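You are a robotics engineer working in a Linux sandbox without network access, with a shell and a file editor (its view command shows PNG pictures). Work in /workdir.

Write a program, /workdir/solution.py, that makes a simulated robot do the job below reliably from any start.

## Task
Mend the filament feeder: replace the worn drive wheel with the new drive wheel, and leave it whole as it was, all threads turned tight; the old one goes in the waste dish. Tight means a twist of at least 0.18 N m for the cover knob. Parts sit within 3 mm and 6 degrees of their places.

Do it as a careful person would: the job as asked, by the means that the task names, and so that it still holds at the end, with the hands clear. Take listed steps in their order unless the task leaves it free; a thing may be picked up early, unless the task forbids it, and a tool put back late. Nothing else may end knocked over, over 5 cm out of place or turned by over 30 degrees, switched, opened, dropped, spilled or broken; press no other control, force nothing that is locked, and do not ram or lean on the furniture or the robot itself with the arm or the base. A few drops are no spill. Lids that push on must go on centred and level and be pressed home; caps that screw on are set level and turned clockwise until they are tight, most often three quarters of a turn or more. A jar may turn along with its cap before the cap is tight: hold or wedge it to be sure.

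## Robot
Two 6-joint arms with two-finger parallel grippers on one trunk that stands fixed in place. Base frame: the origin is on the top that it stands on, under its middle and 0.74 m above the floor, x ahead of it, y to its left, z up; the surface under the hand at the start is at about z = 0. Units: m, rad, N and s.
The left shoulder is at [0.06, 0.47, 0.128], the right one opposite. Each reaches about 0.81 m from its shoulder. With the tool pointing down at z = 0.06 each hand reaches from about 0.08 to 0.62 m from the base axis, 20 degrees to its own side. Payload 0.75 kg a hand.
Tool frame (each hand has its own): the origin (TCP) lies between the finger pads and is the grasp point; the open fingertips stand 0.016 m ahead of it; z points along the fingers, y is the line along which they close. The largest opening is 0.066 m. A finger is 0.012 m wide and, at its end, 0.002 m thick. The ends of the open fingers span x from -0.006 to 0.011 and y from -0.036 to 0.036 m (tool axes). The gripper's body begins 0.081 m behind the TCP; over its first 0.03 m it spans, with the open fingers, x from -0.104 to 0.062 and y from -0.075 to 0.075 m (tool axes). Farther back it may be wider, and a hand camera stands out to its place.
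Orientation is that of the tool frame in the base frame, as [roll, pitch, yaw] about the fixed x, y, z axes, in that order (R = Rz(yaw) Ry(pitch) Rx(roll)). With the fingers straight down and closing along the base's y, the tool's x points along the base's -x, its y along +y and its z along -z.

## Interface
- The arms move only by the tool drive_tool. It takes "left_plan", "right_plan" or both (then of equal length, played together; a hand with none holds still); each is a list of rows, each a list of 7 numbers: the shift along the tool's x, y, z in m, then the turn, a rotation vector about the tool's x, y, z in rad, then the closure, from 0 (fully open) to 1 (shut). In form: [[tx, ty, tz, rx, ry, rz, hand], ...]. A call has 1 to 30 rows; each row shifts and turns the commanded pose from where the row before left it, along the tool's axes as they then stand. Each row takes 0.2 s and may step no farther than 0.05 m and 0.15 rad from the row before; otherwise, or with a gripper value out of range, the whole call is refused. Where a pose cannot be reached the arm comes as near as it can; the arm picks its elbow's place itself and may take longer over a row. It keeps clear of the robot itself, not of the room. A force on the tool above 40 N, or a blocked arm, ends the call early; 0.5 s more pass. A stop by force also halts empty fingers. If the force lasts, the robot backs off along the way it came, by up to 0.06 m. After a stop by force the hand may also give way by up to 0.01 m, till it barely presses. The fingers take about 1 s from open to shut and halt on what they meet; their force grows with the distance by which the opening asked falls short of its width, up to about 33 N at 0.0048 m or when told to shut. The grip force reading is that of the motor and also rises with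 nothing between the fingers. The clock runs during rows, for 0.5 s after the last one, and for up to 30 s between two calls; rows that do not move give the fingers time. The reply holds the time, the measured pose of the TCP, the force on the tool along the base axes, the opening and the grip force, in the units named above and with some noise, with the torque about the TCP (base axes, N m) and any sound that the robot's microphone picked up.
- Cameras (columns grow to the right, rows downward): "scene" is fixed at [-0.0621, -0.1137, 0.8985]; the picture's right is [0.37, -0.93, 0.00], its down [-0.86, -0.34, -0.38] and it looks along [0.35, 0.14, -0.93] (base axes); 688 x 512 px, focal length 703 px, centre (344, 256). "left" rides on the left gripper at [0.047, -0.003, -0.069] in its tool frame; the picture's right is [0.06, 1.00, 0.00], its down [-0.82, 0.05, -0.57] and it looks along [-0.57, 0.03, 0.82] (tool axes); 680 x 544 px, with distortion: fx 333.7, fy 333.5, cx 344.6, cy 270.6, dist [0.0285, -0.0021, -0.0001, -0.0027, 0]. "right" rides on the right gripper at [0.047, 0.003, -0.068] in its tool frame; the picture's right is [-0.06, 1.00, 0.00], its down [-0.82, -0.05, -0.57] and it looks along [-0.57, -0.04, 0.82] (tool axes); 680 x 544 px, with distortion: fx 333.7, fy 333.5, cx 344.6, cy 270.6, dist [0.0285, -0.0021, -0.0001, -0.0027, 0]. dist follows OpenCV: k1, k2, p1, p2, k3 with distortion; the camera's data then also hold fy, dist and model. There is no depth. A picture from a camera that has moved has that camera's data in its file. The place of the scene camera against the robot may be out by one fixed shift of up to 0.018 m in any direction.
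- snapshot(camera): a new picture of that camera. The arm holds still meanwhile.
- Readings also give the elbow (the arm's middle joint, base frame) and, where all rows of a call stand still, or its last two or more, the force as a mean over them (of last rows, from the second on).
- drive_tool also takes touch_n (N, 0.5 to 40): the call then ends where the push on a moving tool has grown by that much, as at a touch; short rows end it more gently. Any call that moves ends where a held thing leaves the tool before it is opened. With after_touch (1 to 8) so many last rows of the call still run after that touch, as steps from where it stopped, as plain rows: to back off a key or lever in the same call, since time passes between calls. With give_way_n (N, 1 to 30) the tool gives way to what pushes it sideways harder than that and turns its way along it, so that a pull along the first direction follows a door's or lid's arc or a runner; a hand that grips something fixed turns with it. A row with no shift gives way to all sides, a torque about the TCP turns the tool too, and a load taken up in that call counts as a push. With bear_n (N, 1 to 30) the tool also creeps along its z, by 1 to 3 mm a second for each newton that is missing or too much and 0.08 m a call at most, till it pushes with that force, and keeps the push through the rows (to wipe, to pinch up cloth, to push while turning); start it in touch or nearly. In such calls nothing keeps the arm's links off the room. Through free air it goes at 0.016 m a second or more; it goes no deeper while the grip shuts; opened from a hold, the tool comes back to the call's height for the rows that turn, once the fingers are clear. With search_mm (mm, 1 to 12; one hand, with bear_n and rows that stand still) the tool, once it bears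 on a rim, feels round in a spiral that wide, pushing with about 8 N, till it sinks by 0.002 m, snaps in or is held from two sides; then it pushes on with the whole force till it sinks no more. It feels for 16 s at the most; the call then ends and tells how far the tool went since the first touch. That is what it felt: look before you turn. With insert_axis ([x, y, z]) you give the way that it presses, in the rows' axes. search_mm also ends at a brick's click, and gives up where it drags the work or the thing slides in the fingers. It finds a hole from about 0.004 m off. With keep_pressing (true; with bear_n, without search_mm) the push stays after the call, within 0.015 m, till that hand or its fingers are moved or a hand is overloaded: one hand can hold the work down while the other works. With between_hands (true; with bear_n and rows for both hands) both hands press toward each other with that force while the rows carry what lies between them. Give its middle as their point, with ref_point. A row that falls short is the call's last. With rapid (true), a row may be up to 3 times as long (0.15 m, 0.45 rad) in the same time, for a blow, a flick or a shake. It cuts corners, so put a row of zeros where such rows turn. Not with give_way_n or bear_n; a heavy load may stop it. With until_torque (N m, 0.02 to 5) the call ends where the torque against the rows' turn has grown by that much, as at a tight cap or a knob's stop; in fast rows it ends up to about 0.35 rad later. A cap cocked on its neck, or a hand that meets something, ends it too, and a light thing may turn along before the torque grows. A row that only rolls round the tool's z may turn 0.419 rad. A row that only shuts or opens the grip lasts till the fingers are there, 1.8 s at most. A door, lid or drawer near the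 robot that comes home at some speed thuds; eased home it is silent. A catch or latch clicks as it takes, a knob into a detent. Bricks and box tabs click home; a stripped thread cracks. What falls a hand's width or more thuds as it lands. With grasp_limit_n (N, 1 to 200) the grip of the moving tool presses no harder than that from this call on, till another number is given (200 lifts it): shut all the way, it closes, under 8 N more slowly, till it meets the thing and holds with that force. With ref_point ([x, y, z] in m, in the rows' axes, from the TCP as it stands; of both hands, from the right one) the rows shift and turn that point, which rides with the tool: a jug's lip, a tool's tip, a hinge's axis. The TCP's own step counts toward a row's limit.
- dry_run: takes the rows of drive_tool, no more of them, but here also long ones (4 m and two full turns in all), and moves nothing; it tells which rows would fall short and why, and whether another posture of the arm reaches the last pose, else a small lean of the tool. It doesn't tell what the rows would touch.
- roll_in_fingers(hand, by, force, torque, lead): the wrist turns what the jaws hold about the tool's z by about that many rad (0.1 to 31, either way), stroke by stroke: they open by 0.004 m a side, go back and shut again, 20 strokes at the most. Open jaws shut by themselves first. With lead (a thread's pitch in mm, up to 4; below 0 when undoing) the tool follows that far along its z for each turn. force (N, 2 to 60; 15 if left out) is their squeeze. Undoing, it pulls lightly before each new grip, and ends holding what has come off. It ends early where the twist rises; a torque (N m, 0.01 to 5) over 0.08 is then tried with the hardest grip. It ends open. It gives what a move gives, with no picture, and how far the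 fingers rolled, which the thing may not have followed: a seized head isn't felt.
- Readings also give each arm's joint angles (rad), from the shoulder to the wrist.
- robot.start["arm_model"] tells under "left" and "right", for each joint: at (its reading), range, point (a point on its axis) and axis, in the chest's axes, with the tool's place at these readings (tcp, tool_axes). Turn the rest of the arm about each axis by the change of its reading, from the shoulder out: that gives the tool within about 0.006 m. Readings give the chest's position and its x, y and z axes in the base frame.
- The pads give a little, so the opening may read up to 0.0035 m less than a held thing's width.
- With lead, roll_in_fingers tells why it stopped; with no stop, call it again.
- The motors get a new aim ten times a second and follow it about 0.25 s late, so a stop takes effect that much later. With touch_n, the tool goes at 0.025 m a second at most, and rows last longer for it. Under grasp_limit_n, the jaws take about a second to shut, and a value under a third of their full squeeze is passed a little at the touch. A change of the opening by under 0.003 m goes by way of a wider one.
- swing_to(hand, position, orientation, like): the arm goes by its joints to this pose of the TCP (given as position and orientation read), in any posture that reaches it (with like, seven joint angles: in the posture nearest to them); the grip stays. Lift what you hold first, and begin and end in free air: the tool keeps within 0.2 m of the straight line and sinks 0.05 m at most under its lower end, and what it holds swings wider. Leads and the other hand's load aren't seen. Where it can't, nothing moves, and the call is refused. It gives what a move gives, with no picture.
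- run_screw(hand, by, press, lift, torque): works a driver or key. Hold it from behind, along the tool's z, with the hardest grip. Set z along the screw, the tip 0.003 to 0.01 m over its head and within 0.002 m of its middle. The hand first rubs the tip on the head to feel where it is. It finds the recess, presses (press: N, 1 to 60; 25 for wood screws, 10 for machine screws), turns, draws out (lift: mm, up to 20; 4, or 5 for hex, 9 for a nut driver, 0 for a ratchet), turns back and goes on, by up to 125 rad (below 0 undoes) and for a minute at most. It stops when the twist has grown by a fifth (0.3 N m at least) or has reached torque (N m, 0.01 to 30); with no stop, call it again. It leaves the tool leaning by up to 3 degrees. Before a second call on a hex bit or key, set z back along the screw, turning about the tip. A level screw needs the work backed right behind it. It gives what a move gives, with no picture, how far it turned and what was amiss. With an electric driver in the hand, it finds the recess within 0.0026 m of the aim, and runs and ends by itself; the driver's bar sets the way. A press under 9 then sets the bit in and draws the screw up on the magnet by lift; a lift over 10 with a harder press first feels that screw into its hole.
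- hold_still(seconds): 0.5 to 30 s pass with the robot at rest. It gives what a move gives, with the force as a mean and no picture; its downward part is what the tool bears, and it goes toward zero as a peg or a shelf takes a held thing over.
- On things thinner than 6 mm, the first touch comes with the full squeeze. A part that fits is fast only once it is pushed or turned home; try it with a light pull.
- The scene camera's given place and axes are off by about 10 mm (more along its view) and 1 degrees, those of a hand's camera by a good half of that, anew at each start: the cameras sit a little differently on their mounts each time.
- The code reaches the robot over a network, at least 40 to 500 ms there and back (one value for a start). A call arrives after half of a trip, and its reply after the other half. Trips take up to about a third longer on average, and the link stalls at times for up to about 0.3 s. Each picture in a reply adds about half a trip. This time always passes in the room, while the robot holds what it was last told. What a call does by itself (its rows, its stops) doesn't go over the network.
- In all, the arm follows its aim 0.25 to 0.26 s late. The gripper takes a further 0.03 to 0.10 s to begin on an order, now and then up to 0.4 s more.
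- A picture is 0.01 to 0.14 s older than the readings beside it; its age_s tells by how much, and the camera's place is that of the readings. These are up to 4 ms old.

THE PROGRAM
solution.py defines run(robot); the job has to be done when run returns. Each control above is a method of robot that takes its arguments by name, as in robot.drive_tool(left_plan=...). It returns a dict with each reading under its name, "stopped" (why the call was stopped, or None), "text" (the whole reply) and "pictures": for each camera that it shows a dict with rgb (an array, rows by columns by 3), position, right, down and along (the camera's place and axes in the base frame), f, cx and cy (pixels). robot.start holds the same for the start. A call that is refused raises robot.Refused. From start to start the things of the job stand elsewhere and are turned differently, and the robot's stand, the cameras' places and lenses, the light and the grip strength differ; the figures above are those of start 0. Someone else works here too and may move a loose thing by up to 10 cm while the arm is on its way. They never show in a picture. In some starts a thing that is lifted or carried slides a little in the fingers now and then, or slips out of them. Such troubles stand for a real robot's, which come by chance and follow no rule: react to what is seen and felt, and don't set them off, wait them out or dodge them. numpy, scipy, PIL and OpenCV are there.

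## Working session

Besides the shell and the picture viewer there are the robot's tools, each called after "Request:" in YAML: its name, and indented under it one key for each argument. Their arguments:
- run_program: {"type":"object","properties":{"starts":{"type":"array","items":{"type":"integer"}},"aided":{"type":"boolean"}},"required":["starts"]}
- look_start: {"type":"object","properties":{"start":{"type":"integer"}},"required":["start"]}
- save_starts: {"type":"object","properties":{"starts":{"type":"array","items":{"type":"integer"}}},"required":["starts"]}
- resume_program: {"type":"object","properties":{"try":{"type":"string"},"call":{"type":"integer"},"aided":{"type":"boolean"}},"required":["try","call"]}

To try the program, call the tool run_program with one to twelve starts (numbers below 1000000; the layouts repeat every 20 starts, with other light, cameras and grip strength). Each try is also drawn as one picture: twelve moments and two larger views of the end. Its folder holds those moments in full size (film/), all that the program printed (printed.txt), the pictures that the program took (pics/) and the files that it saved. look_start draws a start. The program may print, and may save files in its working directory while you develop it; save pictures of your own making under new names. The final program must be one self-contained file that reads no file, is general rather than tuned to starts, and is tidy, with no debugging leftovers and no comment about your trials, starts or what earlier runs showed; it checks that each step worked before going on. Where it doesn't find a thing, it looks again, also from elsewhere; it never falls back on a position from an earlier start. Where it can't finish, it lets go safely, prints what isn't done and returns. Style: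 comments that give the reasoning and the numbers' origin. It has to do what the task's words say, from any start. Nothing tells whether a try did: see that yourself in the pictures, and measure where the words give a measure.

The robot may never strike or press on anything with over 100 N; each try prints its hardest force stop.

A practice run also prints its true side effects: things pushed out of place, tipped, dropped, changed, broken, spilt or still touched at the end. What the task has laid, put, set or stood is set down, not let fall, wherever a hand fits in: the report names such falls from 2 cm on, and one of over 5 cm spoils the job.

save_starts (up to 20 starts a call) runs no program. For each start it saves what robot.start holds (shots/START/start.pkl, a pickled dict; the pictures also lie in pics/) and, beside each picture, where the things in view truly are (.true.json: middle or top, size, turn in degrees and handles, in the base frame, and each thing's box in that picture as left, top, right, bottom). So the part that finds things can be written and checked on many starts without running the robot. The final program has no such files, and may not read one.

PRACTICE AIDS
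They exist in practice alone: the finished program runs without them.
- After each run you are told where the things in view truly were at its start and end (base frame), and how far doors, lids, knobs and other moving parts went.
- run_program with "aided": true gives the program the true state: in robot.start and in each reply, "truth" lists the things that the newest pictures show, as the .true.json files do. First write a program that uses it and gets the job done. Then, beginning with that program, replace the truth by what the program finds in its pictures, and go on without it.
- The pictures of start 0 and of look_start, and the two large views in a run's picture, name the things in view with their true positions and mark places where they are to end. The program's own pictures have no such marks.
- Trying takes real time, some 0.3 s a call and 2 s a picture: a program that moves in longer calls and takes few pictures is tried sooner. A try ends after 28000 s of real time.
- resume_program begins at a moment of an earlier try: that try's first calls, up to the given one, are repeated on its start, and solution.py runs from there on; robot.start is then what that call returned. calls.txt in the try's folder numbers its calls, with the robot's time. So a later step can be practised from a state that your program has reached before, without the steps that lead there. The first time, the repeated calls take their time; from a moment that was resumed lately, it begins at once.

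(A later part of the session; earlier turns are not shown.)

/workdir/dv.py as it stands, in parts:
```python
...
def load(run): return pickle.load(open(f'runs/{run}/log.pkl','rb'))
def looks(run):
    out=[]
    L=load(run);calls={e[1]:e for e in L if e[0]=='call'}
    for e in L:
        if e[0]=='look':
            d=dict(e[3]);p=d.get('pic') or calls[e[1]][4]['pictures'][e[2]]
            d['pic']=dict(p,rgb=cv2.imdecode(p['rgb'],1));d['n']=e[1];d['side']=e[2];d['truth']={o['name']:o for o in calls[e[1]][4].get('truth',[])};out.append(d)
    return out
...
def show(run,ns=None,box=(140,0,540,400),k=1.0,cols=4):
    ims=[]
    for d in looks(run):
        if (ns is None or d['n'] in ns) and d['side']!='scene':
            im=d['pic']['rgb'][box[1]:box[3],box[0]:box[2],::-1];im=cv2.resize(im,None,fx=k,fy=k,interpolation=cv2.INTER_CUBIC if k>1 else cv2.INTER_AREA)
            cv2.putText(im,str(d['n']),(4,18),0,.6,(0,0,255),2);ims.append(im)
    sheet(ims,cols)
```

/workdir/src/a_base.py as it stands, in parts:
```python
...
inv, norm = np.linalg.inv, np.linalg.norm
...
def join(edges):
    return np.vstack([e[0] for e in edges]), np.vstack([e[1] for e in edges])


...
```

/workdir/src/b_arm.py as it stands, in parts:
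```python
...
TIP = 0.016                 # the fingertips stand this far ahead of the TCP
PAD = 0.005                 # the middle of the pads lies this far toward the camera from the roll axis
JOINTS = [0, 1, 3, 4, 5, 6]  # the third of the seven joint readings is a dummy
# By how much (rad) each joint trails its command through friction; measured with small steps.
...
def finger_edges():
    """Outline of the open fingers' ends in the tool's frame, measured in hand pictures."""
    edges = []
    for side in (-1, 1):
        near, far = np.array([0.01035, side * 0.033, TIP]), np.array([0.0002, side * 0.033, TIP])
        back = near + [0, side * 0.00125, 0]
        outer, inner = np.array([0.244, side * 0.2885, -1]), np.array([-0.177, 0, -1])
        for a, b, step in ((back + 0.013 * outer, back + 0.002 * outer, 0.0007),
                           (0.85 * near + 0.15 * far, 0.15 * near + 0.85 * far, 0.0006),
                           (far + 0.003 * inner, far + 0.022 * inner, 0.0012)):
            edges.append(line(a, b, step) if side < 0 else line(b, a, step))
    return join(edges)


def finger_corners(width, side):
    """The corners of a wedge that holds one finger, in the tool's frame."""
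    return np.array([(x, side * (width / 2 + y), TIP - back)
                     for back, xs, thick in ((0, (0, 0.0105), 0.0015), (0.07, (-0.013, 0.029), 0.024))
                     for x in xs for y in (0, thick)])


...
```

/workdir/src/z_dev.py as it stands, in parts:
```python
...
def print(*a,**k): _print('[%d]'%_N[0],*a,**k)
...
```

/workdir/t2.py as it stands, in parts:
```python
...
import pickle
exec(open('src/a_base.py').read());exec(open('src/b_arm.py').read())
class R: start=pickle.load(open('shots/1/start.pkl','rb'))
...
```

```bash
cd /workdir && cat src/c_try.py mock.py tm.py dv.py tv.py t1.py && ls runs runs/011_start0 && cat runs/011_start0/printed.txt | head -120
```

```text
COVER_LOW, COVER_HIGH = (-0.040, -0.027, 0.078), (0.040, 0.025, 0.086)
def tealness(img):
    r, g, b = img[..., 0], img[..., 1], img[..., 2]
    return (np.minimum(g, 1.15 * b) - r) / (g + 15)
def fit_cover(v,T):
    t=tealness(v.img);m=(t>.25).astype(np.uint8)
    n,lab,st,cen=cv2.connectedComponentsWithStats(m);k=1+st[1:,4].argmax()
    hull=cv2.convexHull(cv2.findNonZero((lab==k).astype(np.uint8)));M=cv2.moments(hull);c=np.array([M['m10'],M['m01']])/M['m00']
    C=np.array([[x,y,z] for x in(-.04,.04) for y in(-.027,.025) for z in(.078,.086)])
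    for i in range(3):
        M2=cv2.moments(cv2.convexHull(v.pixel(apply(T,C)).astype(np.float32)));c2=np.array([M2['m10'],M2['m01']])/M2['m00']
        o=apply(T,C.mean(0));T=frame(None,(v.ray(c)[0]-v.ray(c2)[0])*o[2])@T
    sil=lambda e:box_outline(COVER_LOW,COVER_HIGH,e)
    T,_=fit_edges(v,T,sil,(20,12,8,4),img=np.clip(t,0,.4).astype(np.float32),least=.03)
    return fit_edges(v,T,sil,(3,2,2))

REPLAY=None
def run(robot):
    truth={o['name']:o for o in robot.start['truth']}
    f=truth['filament feeder'];F=frame(yaw_turn(np.radians(f['yaw'])),[*f['centre'][:2],0])
    arms=sorted((Arm(robot,s) for s in('left','right')),key=lambda a:a.span(F[:3,3]))
    a,b=arms
    b.move(hanging([0.33,np.sign(b.shoulder[1])*.45,.25],0))
    hd=np.radians(f['yaw']); hd=hd if abs(wrap(hd-a.bearing(F[:3,3])))<np.pi/2 else wrap(hd-np.pi)
    at=lambda x,y,z,h:hanging(apply(F,(x,y,z)),h)
    def see():
        nonlocal F
        v=a.look();T,sh=fit_cover(v,inv(a.camera)@F);F=a.level_by(T);print('share %.2f'%sh,'error',a.error[2]*1000,np.degrees(a.error[3:5]),'F',F[:2,3]*1000,np.degrees(np.arctan2(F[1,0],F[0,0])))
    a.move(at(0,0,.17,hd));a.settle(at(0,0,.17,hd),.002)
    print('mount',a.find_mount(a.look()),a.gap(a.stated_mount,a.mount))
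    see()
    br=a.bearing(F[:3,3]);h0=np.clip(-np.pi/2,br-2.85,br+2.85-np.pi)
    a.move(at(0,-.0205,.135,h0));a.settle(at(0,-.0205,.125,h0),.001);see()
    a.roll(-np.pi/2);see();a.roll(-np.pi/2);see();a.roll(np.pi);see()
    a.grip(.038)
    for i in range(13):
        z=.1055+min(i*.0005,.005)
        if i in(0,1,4,8):
            a.settle(at(0,-.0205,z,h0),.001,3);see()
            if i==0:a.settle(at(0,-.0205,z,h0),.0007,4)
        p0=a.pose[:3,3];w=a.grip(0,20);p1=a.pose[:3,3]
        a.roll(-np.pi);p2=a.pose[:3,3];r=a.reply
        print(i,w,a.width,(p0-apply(F,(0,-.0205,z)))*1000,(p1-p0)*1000,(p2-p0)*1000,r[a.side+'_torque'])
        if i<12:a.grip(.038);a.roll(np.pi)
    a.look()
    a.move(shift(0,0,.025)@a.pose);see();print(a.width)
    zk=a.pose[2,3]
    spot=np.array([.30,.03*a.sense*-1,0]) if 0 else np.array(SPOTS[0])
    a.move(hanging([*spot,.14],0));a.move(hanging([*spot,.04],0));a.look()
    a.move(hanging([*spot,.025],0));a.move(hanging([*spot,.012],0),step=.003);print(a.pose[:3,3]);a.look()
    a.grip(.066);a.look();a.move(hanging([*spot,.06],0));a.look();a.move(hanging([*spot,.15],0))
    hd=np.arctan2(F[1,0],F[0,0]); hd=hd if abs(wrap(hd-a.bearing(F[:3,3])))<np.pi/2 else wrap(hd-np.pi)
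    a.move(at(0,-.001,.14,hd));a.settle(at(0,-.001,.12,hd),.001,3);see()
    a.settle(at(0,-.001,.093,hd),.001,4);see();print('cover',a.grip(0,20));a.look()
    for k in range(3):
        a.move(shift(0,0,.01)@a.pose,step=.004);a.look();print(a.pose[:3,3],a.width)
    a.move(shift(0,0,.02)@a.pose);a.look()
    spot=np.array(SPOTS[1])
    a.move(hanging([*spot,.14],0));a.move(hanging([*spot,.04],0));a.look()
    a.move(hanging([*spot,.025],0));a.move(hanging([*spot,.013],0),step=.003);print(a.pose[:3,3]);a.look()
    a.grip(.066);a.move(hanging([*spot,.06],0));a.look();a.move(hanging([*spot,.15],0))
    for h in (hd,hd+np.pi/2*np.sign(-hd),hd+np.pi*np.sign(-hd)):
        a.move(at(0,0,.15,h));a.look();a.move(at(0,0,.12,h));a.look()
SPOTS=[(.35,.02),(.10,.19)]
"""Kinematic stand-in for the robot: dead bands, joint limits, row limits; no contacts, no pictures."""
import pickle,numpy as np
class Mock:
    class Refused(Exception): pass
    def __init__(s,start,ns):
        import json,glob
        s.ns=ns;s.start=pickle.load(open(f'/workdir/shots/{start}/start.pkl','rb'))
        s.start['truth']=json.load(open(glob.glob(f'/workdir/shots/{start}/pics/*scene*.true.json')[0]))['things']
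        s.k={side:ns['Arm'](s,side) for side in('left','right')}
        s.q={k:a.q.copy() for k,a in s.k.items()};s.c={k:a.q.copy() for k,a in s.k.items()}
        s.T={k:a.reading.copy() for k,a in s.k.items()};s.w={k:.066 for k in s.k};s.t=0;s.n=0;s.trace=[]
        s.rng=np.random.default_rng(start)
    def reply(s):
        R=s.ns['Rotation'];o=dict(stopped=None,text='',time_s=s.t)
        for k,a in s.k.items():
            T=a.forward(s.q[k])[0];o[k+'_position']=T[:3,3].round(4).tolist();o[k+'_orientation']=R.from_matrix(T[:3,:3]).as_euler('xyz').round(3).tolist()
            o[k+'_joint angles']=np.insert(s.q[k],2,0).tolist();o[k+'_gripper_width']=s.w[k];o[k+'_torque']=[0,0,0];o[k+'_force']=[0,0,0];o[k+'_grasp_force']=0
        return o
    def drive_tool(s,left_plan=None,right_plan=None,**kw):
        s.n+=1;n=0
        for k,rows in(('left',left_plan),('right',right_plan)):
            if rows is None: continue
            a=s.k[k];assert 1<=len(rows)<=30;n=len(rows)
            lim=np.array(s.start['arm_model'][k]['range'])[s.ns['JOINTS']]
            for r in rows:
                r=np.array(r,float);assert np.linalg.norm(r[:3])<=.05 and 0<=r[6]<=1
                assert np.linalg.norm(r[3:6])<=(.419 if not r[:5].any() else .15),r
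                s.T[k]=s.T[k]@s.ns['twist'](r[:6]);s.c[k]=a.inverse(s.T[k],s.c[k])
                if np.any(s.c[k]<lim[:,0]) or np.any(s.c[k]>lim[:,1]): print('MOCK: joint limit',s.n,k,s.c[k])
                band=s.ns['DEAD_BAND']*(1+.1*s.rng.normal(size=6))
                s.q[k]=np.clip(s.q[k],s.c[k]-band,s.c[k]+band);s.w[k]=.066*(1-r[6]);s.trace.append((s.n,k,a.forward(s.q[k])[0],s.w[k],s.q[k].copy()))
        s.t+=.2*n+.8
        return s.reply()
    def snapshot(s,camera):
        s.n+=1;return dict(pictures={camera:s.start['pictures'][camera]},text='')
import sys,mock,numpy as np
np.set_printoptions(precision=4,suppress=True,linewidth=160)
ns={};exec(''.join(open('src/'+f).read() for f in('a_base.py','b_arm.py','c_try.py')),ns)
ns['fit_cover']=lambda v,T:(T,1)
m=mock.Mock(int(sys.argv[1]),ns);ns['run'](m);print('calls',m.n,'time',m.t)
import pickle,cv2,numpy as np,sys,glob
np.set_printoptions(precision=4, suppress=True, linewidth=170)
def load(run): return pickle.load(open(f'runs/{run}/log.pkl','rb'))
def looks(run):
    out=[]
    L=load(run);calls={e[1]:e for e in L if e[0]=='call'}
    for e in L:
        if e[0]=='look':
            d=dict(e[3]);p=d.get('pic') or calls[e[1]][4]['pictures'][e[2]]
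            d['pic']=dict(p,rgb=cv2.imdecode(p['rgb'],1));d['n']=e[1];d['side']=e[2];d['truth']={o['name']:o for o in calls[e[1]][4].get('truth',[])};out.append(d)
    return out
def sheet(ims,cols,name='my/a.png'):
    ims=list(ims)
    while len(ims)%cols: ims.append(np.zeros_like(ims[0]))
    cv2.imwrite(name,np.vstack([np.hstack(ims[i:i+cols]) for i in range(0,len(ims),cols)]))
def show(run,ns=None,box=(140,0,540,400),k=1.0,cols=4):
    ims=[]
    for d in looks(run):
        if (ns is None or d['n'] in ns) and d['side']!='scene':
            im=d['pic']['rgb'][box[1]:box[3],box[0]:box[2],::-1];im=cv2.resize(im,None,fx=k,fy=k,interpolation=cv2.INTER_CUBIC if k>1 else cv2.INTER_AREA)
            cv2.putText(im,str(d['n']),(4,18),0,.6,(0,0,255),2);ims.append(im)
    sheet(ims,cols)
from dv import *
import time
for f in('a_base','b_arm','c_things'):exec(open(f'src/{f}.py').read())
def draw(v,T,shape,k=2.4,box=(150,0,530,380)):
    im=v.img.clip(0,255).astype(np.uint8)[...,::-1].copy();im[v.clear==0,0]=120
    im=cv2.resize(im[box[1]:box[3],box[0]:box[2]],None,fx=k,fy=k,interpolation=cv2.INTER_CUBIC)
    for p in v.pixel(apply(T,seen_edges(shape,T)[0])):
        cv2.circle(im,tuple(np.round(((p-box[:2]+.5)*k-.5)*16).astype(int)),16,(0,0,255),-1,cv2.LINE_AA,4)
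    return im
def view(d,mask=True):
    v=View(d['pic'])
    if mask:
        for s in(-1,1):v.block_out(apply(inv(d['mount']),finger_corners(d['width'],s)))
    return v
if __name__=='__main__':
    B=feeder_shape();SH=dict(w=B+wheel_shape(60.3),wc=B+wheel_shape(60.3)+cover_shape(78));SH['wck']=SH['wc']+[cylinder(*STUD,(86,100),14.5,drawn=False)]
    p,Ts=pickle.load(open('my/feeder3.pkl','rb'))
    D={d['n']:d for d in looks('011_start0')};E={d['n']:d for d in looks('009_start1')}
    L=[(D[n],'w') for n in(126,128,130,132,134,136)]+[(D[n],'wck') for n in(5,9,11,13,15)]+[(E[n],'wck') for n in(9,19,29)]+[(D[n],'wc') for n in(104,)]
    rng=np.random.default_rng(0);ims=[]
    for (d,st),T in zip(L,Ts):
        v=view(d);out=[];t=time.time()
        for k in range(5):
            cam=inv(T);cam=frame(turn(rng.normal(size=3)*.025)@cam[:3,:3],cam[:3,3]+rng.normal(size=3)*[.007,.007,.003])
            T2,sh=match(v,inv(cam),SH[st],.025,np.radians([-6,-3,0,3,6]),[.02]*3+[.2]*3)
            g=Arm.gap(shift(0,0,.08),inv(T)@T2@shift(0,0,.08));out.append('%.2f %.2fmm %.2fd'%(sh,norm(g[:3])*1000,np.degrees(norm(g[3:]))))
        W=d['reading']@d['mount']@T2
        print(d['n'],st,out,'%.1fs'%((time.time()-t)/5),np.degrees(W[:2,2]).round(2),(apply(W,(0,-.0204,.09))*1000).round(1))
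        if len(ims)<2 and d['n'] in(132,29):ims.append(draw(v,T2,SH[st],1.2,(0,0,680,544)))
    flip=frame(np.diag([1.,-1,-1]))
    for n in(106,110,114,117):
        d=D[n];v=view(d,False);T,sh=match(v,inv(d['mount'])@shift(0,0,.015)@flip,cover_shape(),.005,np.radians([-3,0,3]),[.01]*3+[.2]*3);print(n,sh,Arm.gap(flip,d['mount']@T))
        if n>=114:ims.append(draw(v,T,cover_shape(),1.2,(0,0,680,544)))
    sheet(ims,2)
from dv import *
L=load(sys.argv[1])
for e in L:
    if e[0]=='call' and int(sys.argv[2])<=e[1]<=int(sys.argv[3]) and e[2]=='drive_tool':
        r=e[4];side='right' if 'right_plan' in e[3] else 'left'
        rows=np.array(e[3].get(side+'_plan',[[0]*7]))
        print(e[1],r['time_s'],side[0],len(rows),np.round(rows[:,:6].sum(0)*1000,1),round(rows[-1,6],2),'->',r[side+'_position'],r[side+'_joint angles'][-1],r[side+'_gripper_width'],r[side+'_grasp_force'],r[side+'_force'],r[side+'_torque'],r['stopped'])
runs:
002_start0
003_start0
003_start1
004_start0
004_start1
005_start19
005_start6
006_start2
006_start4
006_start5
007_start2
008_start1
009_start1
010_start0
011_start0

runs/011_start0:
calls.txt
film
film.png
log.pkl
pics
printed.txt
solution.py
[4] mount True [ 0.0026  0.0019  0.0011 -0.0011  0.      0.0019]
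[5] share 0.88 error 3.003718393119109 [-1.3625  0.2666] F [202.666   56.4077] 54.671842185789735
[9] share 0.78 error 2.1169475796162516 [-1.203   0.6705] F [201.5526  56.9829] 54.59118070017179
[11] share 0.79 error 2.11975472737419 [-0.535   0.5948] F [200.1174  55.2676] 54.530309738920245
[13] share 0.86 error 2.216840823534627 [-1.1463  1.4176] F [201.1346  53.8285] 54.32150805462343
[15] share 0.80 error 2.1874973568472567 [-1.3139  0.476 ] F [201.3656  56.7554] 54.6187915934187
[18] share 0.68 error 1.8674393923244492 [-1.9892  1.6072] F [201.1835  57.2273] 54.47065798892968
[24] 0 0.0259 0.0254 [ 0.8347 -0.4148  0.6671] [-0.9 -0.1  0.3] [-1.5 -1.7  1.6] [0.1, 0.14, -0.03]
[29] share 0.68 error 1.8925747079038269 [-1.7744  1.276 ] F [201.6714  57.5451] 55.5671014365051
[31] 1 0.0254 0.0254 [-0.9786 -0.3538 -0.4076] [ 1.6 -0.4  0.1] [ 1.3 -2.3  0.9] [-0.15, -0.11, -0.09]
[35] 2 0.0254 0.0254 [ 1.4214 -1.9538  0.2924] [-0.2 -0.1  0.1] [-0.4  0.5  0.4] [0.13, -0.2, -0.06]
[39] 3 0.0254 0.0254 [ 1.4214 -1.8538  0.4924] [-0.3  0.1  0. ] [-0.4  0.2  0.2] [0.07, -0.14, -0.09]
[43] share 0.69 error 1.9786273134597965 [-1.9917  1.5145] F [202.341   57.7414] 56.03112156139869
[45] 4 0.0254 0.0254 [-0.641  -0.7876  0.5784] [1.1 0.2 0.3] [ 1.  -1.9  1.2] [-0.09, -0.23, -0.02]
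[49] 5 0.0254 0.0254 [-0.741  -1.3876  1.4784] [1.9 1.  0. ] [ 1.8 -1.6  0.7] [0.27, -0.07, -0.01]
[53] 6 0.0254 0.0254 [ 0.259  -1.9876  1.1784] [1.1 1.3 0.2] [ 0.4 -0.3  1. ] [0.19, 0.13, -0.05]
[57] 7 0.0254 0.0254 [ 0.159  -2.1876  1.5784] [1.2 0.1 0.1] [1.2 1.1 0.3] [0.37, 0.04, -0.01]
[62] share 0.70 error 1.991643856613795 [-1.9337  1.545 ] F [203.1921  57.8028] 56.91577084767594
[64] 8 0.0254 0.0254 [-1.067   0.1871  0.1914] [ 1.4  0.9 -0.2] [ 0.9 -3.   1.9] [-0.24, -0.04, -0.04]
[68] 9 0.0254 0.0254 [-1.367   1.1871  0.9914] [3.6 1.3 0.1] [ 2.4 -3.4  1.4] [-0.22, -0.09, -0.05]
[72] 10 0.0254 0.0254 [-1.267   1.2871  0.6914] [4.2 1.5 0.1] [ 2.3 -3.   1.6] [-0.33, -0.07, -0.05]
[76] 11 0.0254 0.0254 [-1.367   1.3871  0.4914] [4.3 1.4 0. ] [ 2.5 -2.8  1.4] [0.15, -0.03, -0.04]
[80] 12 0.0255 0.0254 [-1.267   1.7871 -0.0086] [4.2 1.6 0. ] [ 2.4 -2.9  1.4] [-0.42, -0.1, -0.05]
[83] share 0.41 error 11.18679820464008 [15.0567  0.8471] F [217.7286  55.0781] 59.954665892151006
[83] 0.0254
[88] [0.3488 0.0177 0.0274]
[99] share 1.00 error 3.1382995568187964 [-1.6291  0.0118] F [207.3515  59.3344] 59.86198608776361
[104] share 0.97 error 2.063419528458094 [-1.4315  0.7205] F [207.2312  59.0178] 59.73888831894332
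[105] cover 0.0516
[108] [0.2096 0.0587 0.1001] 0.0515
[110] [0.2095 0.0593 0.1114] 0.0515
[112] [0.2097 0.0589 0.1206] 0.0515
[119] [0.1014 0.1898 0.0172]
```

View /workdir/start0/pics/000_scene.png

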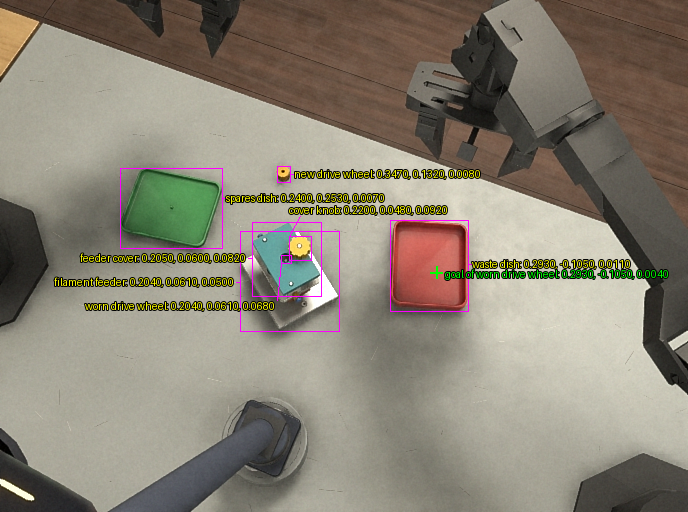

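```bash
cd /workdir && python3 -c "
from dv import *
print([d['n'] for d in looks('011_start0')])
show('011_start0',[18,81,83,87,104,106,110,114,117,128,130,132],box=(0,0,680,544),k=.62,cols=4)"; cat runs/011_start0/calls.txt | tail -30; cat shots/0/pics/*scene*.true.json | head -80
```

```text
[4, 5, 9, 11, 13, 15, 18, 29, 43, 62, 81, 83, 86, 89, 91, 93, 99, 104, 106, 108, 110, 112, 114, 117, 120, 123, 126, 128, 130, 132, 134, 136]
107 193.6 s drive_tool
108 193.9 s snapshot
109 195.8 s drive_tool
110 196.1 s snapshot
111 197.9 s drive_tool
112 198.2 s snapshot
113 199.6 s drive_tool
114 199.9 s snapshot
115 204.6 s drive_tool
116 206.6 s drive_tool
117 207.0 s snapshot
118 208.4 s drive_tool
119 210.3 s drive_tool
120 210.6 s snapshot
121 213.7 s drive_tool
122 215.2 s drive_tool
123 215.4 s snapshot
124 217.4 s drive_tool
125 222.1 s drive_tool
126 222.4 s snapshot
127 223.8 s drive_tool
128 224.1 s snapshot
129 228.2 s drive_tool
130 228.4 s snapshot
131 230.0 s drive_tool
132 230.3 s snapshot
133 234.3 s drive_tool
134 234.6 s snapshot
135 236.3 s drive_tool
136 236.6 s snapshot
{"time_s": 0.0, "things": [{"name": "filament feeder", "centre": [0.204, 0.061, 0.05], "size": [0.11, 0.09, 0.099], "yaw": 53.0, "tilt": 0, "foot_top_z": [0.0, 0.099], "box": [240, 231, 339, 331]}, {"name": "new drive wheel", "centre": [0.347, 0.132, 0.008], "size": [0.018, 0.018, 0.015], "yaw": 132.0, "tilt": 0, "foot_top_z": [0.0, 0.015], "box": [277, 166, 290, 182]}, {"name": "feeder cover", "centre": [0.205, 0.06, 0.082], "size": [0.08, 0.052, 0.008], "yaw": 53.0, "tilt": 0, "foot_top_z": [0.078, 0.086], "box": [252, 222, 321, 296]}, {"name": "cover knob", "centre": [0.22, 0.048, 0.092], "size": [0.027, 0.027, 0.013], "yaw": 53.0, "tilt": 0, "foot_top_z": [0.086, 0.099], "box": [289, 236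, 311, 260]}, {"name": "worn drive wheel", "centre": [0.204, 0.061, 0.068], "size": [0.018, 0.018, 0.015], "yaw": 53.0, "tilt": 0, "foot_top_z": [0.06, 0.075], "box": [281, 255, 291, 263]}, {"name": "waste", "top": [0.293, -0.105, 0.004], "size": [0.114, 0.094], "yaw": 18.0}, {"name": "waste dish", "centre": [0.293, -0.105, 0.011], "size": [0.12, 0.1, 0.022], "yaw": 18.0, "tilt": 0, "foot_top_z": [0.0, 0.022], "box": [390, 220, 468, 311]}, {"name": "spares dish", "centre": [0.24, 0.253, 0.007], "size": [0.12, 0.1, 0.013], "yaw": 99.0, "tilt": 0, "foot_top_z": [0.0, 0.013], "box": [120, 168, 222, 248]}]}
```

View /workdir/my/a.png

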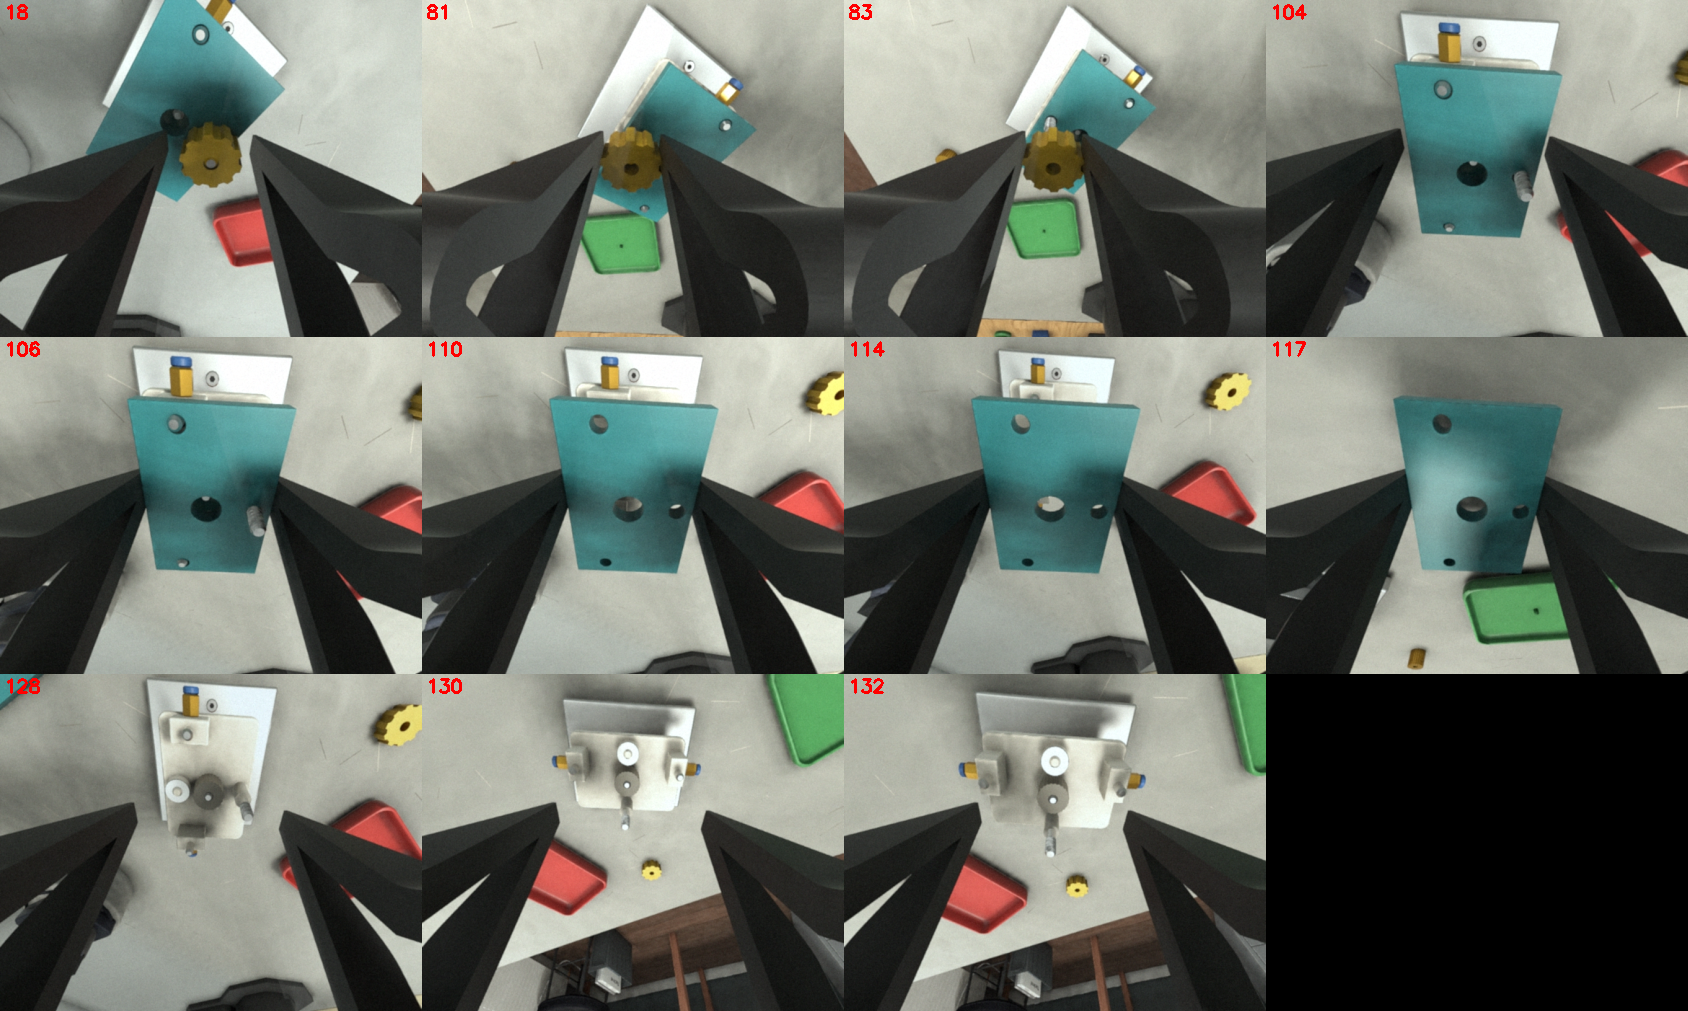

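```bash
cd /workdir && python3 - <<'E'
import re
s=open('src/b_arm.py').read()
s=s.replace("np.array([0.01035, side * 0.033, TIP]), np.array([0.0002, side * 0.033, TIP])","np.array([0.00855, side * 0.033, TIP]), np.array([-0.0016, side * 0.033, TIP])")
s=s.replace("((0, (0, 0.0105), 0.0015), (0.07, (-0.013, 0.029), 0.024))","((0, (-0.0018, 0.0087), 0.0015), (0.07, (-0.015, 0.027), 0.024))")
s=s.replace("PAD = 0.005                 # the middle of the pads lies this far toward the camera from the roll axis\n","")
open('src/b_arm.py','w').write(s)
E
cat > s1.py <<'E'
import pickle,json,glob,cv2,numpy as np
np.set_printoptions(precision=3,suppress=True,linewidth=170)
ims=[]
for s in range(20):
    st=pickle.load(open(f'shots/{s}/start.pkl','rb'));T={o['name']:o for o in json.load(open(glob.glob(f'shots/{s}/pics/*scene*.true.json')[0]))['things']}
    rgb=st['pictures']['scene']['rgb'];hsv=cv2.cvtColor(rgb.astype(np.float32)/255,cv2.COLOR_RGB2HSV)
    out=[]
    for n in('new drive wheel','cover knob','feeder cover','waste dish','spares dish'):
        if n not in T or 'box' not in T[n]: out.append('-');continue
        l,t,r,b=T[n]['box'];p=hsv[t:b+1,l:r+1].reshape(-1,3);p=p[p[:,1]>.3]
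        if n=='feeder cover':p=p[p[:,0]>120]
        if n=='cover knob':p=p[p[:,0]<90]
        h=(p[:,0]+60)%360-60
        out.append('%s h%3.0f-%3.0f s%.2f v%.2f n%4d'%(n[:4],*np.percentile(h,[20,80]),np.median(p[:,1]),np.median(p[:,2]),len(p)))
    f=np.array(T['filament feeder']['centre'][:2]);sh=np.array([.06,.47*np.sign(f[1])])
    sp=[np.linalg.norm(np.array(T[n]['centre'][:2])-sh) for n in('filament feeder','waste dish','new drive wheel')]
    print(s,' | '.join(out),np.median(rgb[200:400,150:550].reshape(-1,3),0),np.array(sp))
    ims.append(cv2.resize(rgb[...,::-1],None,fx=.5,fy=.5,interpolation=cv2.INTER_AREA))
cv2.imwrite('my/a.png',np.vstack([np.hstack(ims[i:i+5]) for i in range(0,20,5)]))
E
python3 s1.py
```

```text
0 new  h 38- 41 s0.63 v0.83 n 178 | cove h 46- 48 s0.61 v0.99 n 410 | feed h173-176 s0.37 v0.65 n2001 | wast h  5-  7 s0.56 v0.72 n6652 | spar h119-122 s0.42 v0.52 n5679 [175. 170. 156.] [0.434 0.62  0.443]
1 new  h 40- 54 s0.37 v0.85 n 120 | cove h 42- 44 s0.59 v0.88 n 341 | feed h179-180 s0.35 v0.56 n1509 | wast h  3-  4 s0.65 v0.59 n4926 | spar h116-120 s0.34 v0.53 n4008 [130. 129. 119.] [0.48  0.353 0.627]
2 new  h 36- 37 s0.65 v0.49 n 127 | cove h 43- 44 s0.67 v0.78 n 285 | feed h177-179 s0.41 v0.47 n1543 | wast h  3-  4 s0.64 v0.58 n5586 | spar h121-123 s0.43 v0.41 n4081 [133. 129. 119.] [0.464 0.274 0.654]
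3 new  h 33- 36 s0.69 v0.33 n 116 | cove h 40- 42 s0.67 v0.80 n 294 | feed h176-179 s0.40 v0.46 n1377 | wast h  3-  5 s0.63 v0.55 n5534 | spar h116-119 s0.42 v0.35 n3751 [137. 128. 117.] [0.474 0.259 0.74 ]
4 new  h 38- 42 s0.57 v0.94 n 181 | cove h 41- 44 s0.66 v0.56 n 383 | feed h187-190 s0.50 v0.35 n2258 | wast h -1-  2 s0.60 v0.49 n7149 | spar h129-133 s0.41 v0.44 n6400 [125. 119. 120.] [0.462 0.763 0.58 ]
5 new  h 45- 49 s0.52 v0.92 n 195 | cove h 46- 47 s0.66 v0.66 n 413 | feed h182-183 s0.46 v0.44 n2304 | wast h  2-  3 s0.58 v0.58 n7207 | spar h128-130 s0.45 v0.46 n6531 [134. 132. 126.] [0.48  0.298 0.498]
6 new  h 39- 41 s0.64 v0.38 n 144 | cove h 44- 46 s0.51 v0.78 n 383 | feed h185-188 s0.38 v0.55 n2169 | wast h  0-  2 s0.56 v0.51 n7308 | spar h131-134 s0.43 v0.46 n5547 [112. 116. 114.] [0.478 0.334 0.669]
7 new  h 35- 39 s0.69 v0.36 n 151 | cove h 40- 42 s0.61 v0.80 n 316 | feed h169-173 s0.33 v0.50 n1340 | wast h  3-  5 s0.67 v0.58 n5189 | spar h112-116 s0.36 v0.48 n4729 [124. 118. 103.] [0.481 0.245 0.724]
8 new  h 37- 39 s0.63 v0.49 n 143 | cove h 44- 46 s0.66 v0.80 n 345 | feed h183-185 s0.47 v0.52 n2025 | wast h  1-  3 s0.58 v0.55 n6895 | spar h128-130 s0.42 v0.56 n4981 [135. 136. 133.] [0.085 0.228 0.214]
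9 new  h 40- 41 s0.60 v0.78 n 154 | cove h 46- 49 s0.46 v0.99 n 310 | feed h184-187 s0.31 v0.71 n 413 | wast h -1-  2 s0.54 v0.66 n6320 | spar h128-131 s0.41 v0.57 n5071 [152. 150. 147.] [0.491 0.259 0.495]
10 new  h 40-120 s0.58 v0.42 n 272 | cove h 42- 43 s0.58 v0.80 n 373 | feed h185-188 s0.40 v0.53 n2086 | wast h  1-  2 s0.59 v0.59 n6610 | spar h126-130 s0.39 v0.47 n6127 [116. 114. 110.] [0.445 0.302 0.656]
11 new  h 36- 39 s0.62 v0.67 n 100 | cove h 41- 43 s0.61 v0.83 n 234 | feed h179-181 s0.37 v0.52 n1037 | wast h  2-  4 s0.59 v0.68 n4399 | spar h121-124 s0.41 v0.47 n3249 [141. 135. 127.] [0.513 0.306 0.673]
12 new  h 37- 39 s0.62 v0.42 n 116 | cove h 43- 45 s0.62 v0.89 n 238 | feed h186-187 s0.46 v0.59 n1312 | wast h  1-  1 s0.61 v0.63 n3541 | spar h129-132 s0.38 v0.52 n4072 [137. 138. 136.] [0.477 0.347 0.672]
13 new  h 36- 38 s0.68 v0.38 n 157 | cove h 39- 40 s0.56 v0.90 n 343 | feed h166-174 s0.32 v0.29 n  47 | wast h  3-  5 s0.57 v0.64 n6551 | spar h112-117 s0.40 v0.42 n4801 [132. 123. 114.] [0.486 0.286 0.696]
14 new  h 36- 39 s0.65 v0.45 n 166 | cove h 42- 44 s0.57 v0.87 n 338 | feed h182-184 s0.35 v0.56 n1704 | wast h  2-  3 s0.61 v0.67 n5815 | spar h126-128 s0.43 v0.49 n5492 [141. 138. 133.] [0.496 0.341 0.563]
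15 new  h 33- 42 s0.49 v0.29 n  43 | cove h 40- 42 s0.57 v0.73 n 404 | feed h180-182 s0.33 v0.45 n1697 | wast h  2-  3 s0.62 v0.57 n6174 | spar h122-124 s0.37 v0.42 n6118 [101.  98.  93.] [0.469 0.32  0.497]
16 new  h 36- 38 s0.68 v0.50 n 170 | cove h 43- 45 s0.62 v0.80 n 347 | feed h175-176 s0.37 v0.50 n1781 | wast h  4-  5 s0.60 v0.62 n6748 | spar h117-121 s0.41 v0.38 n5588 [130. 124. 114.] [0.452 0.316 0.716]
17 new  h 40- 41 s0.59 v0.84 n 139 | cove h 45- 47 s0.68 v0.91 n 283 | feed h182-183 s0.49 v0.57 n1547 | wast h  2-  3 s0.63 v0.70 n4190 | spar h127-129 s0.35 v0.64 n4530 [158. 158. 151.] [0.406 0.313 0.568]
18 new  h 40-109 s0.63 v0.40 n 215 | cove h 43- 45 s0.60 v0.87 n 366 | feed h183-186 s0.38 v0.58 n1965 | wast h  1-  3 s0.54 v0.65 n6862 | spar h126-130 s0.41 v0.49 n5138 [135. 132. 128.] [0.52  0.363 0.686]
19 new  h 41-118 s0.58 v0.47 n 272 | cove h 44- 46 s0.53 v0.84 n 370 | feed h180-182 s0.34 v0.57 n1834 | wast h  2-  3 s0.58 v0.59 n6802 | spar h126-129 s0.39 v0.50 n6280 [133. 132. 125.] [0.538 0.357 0.735]
```

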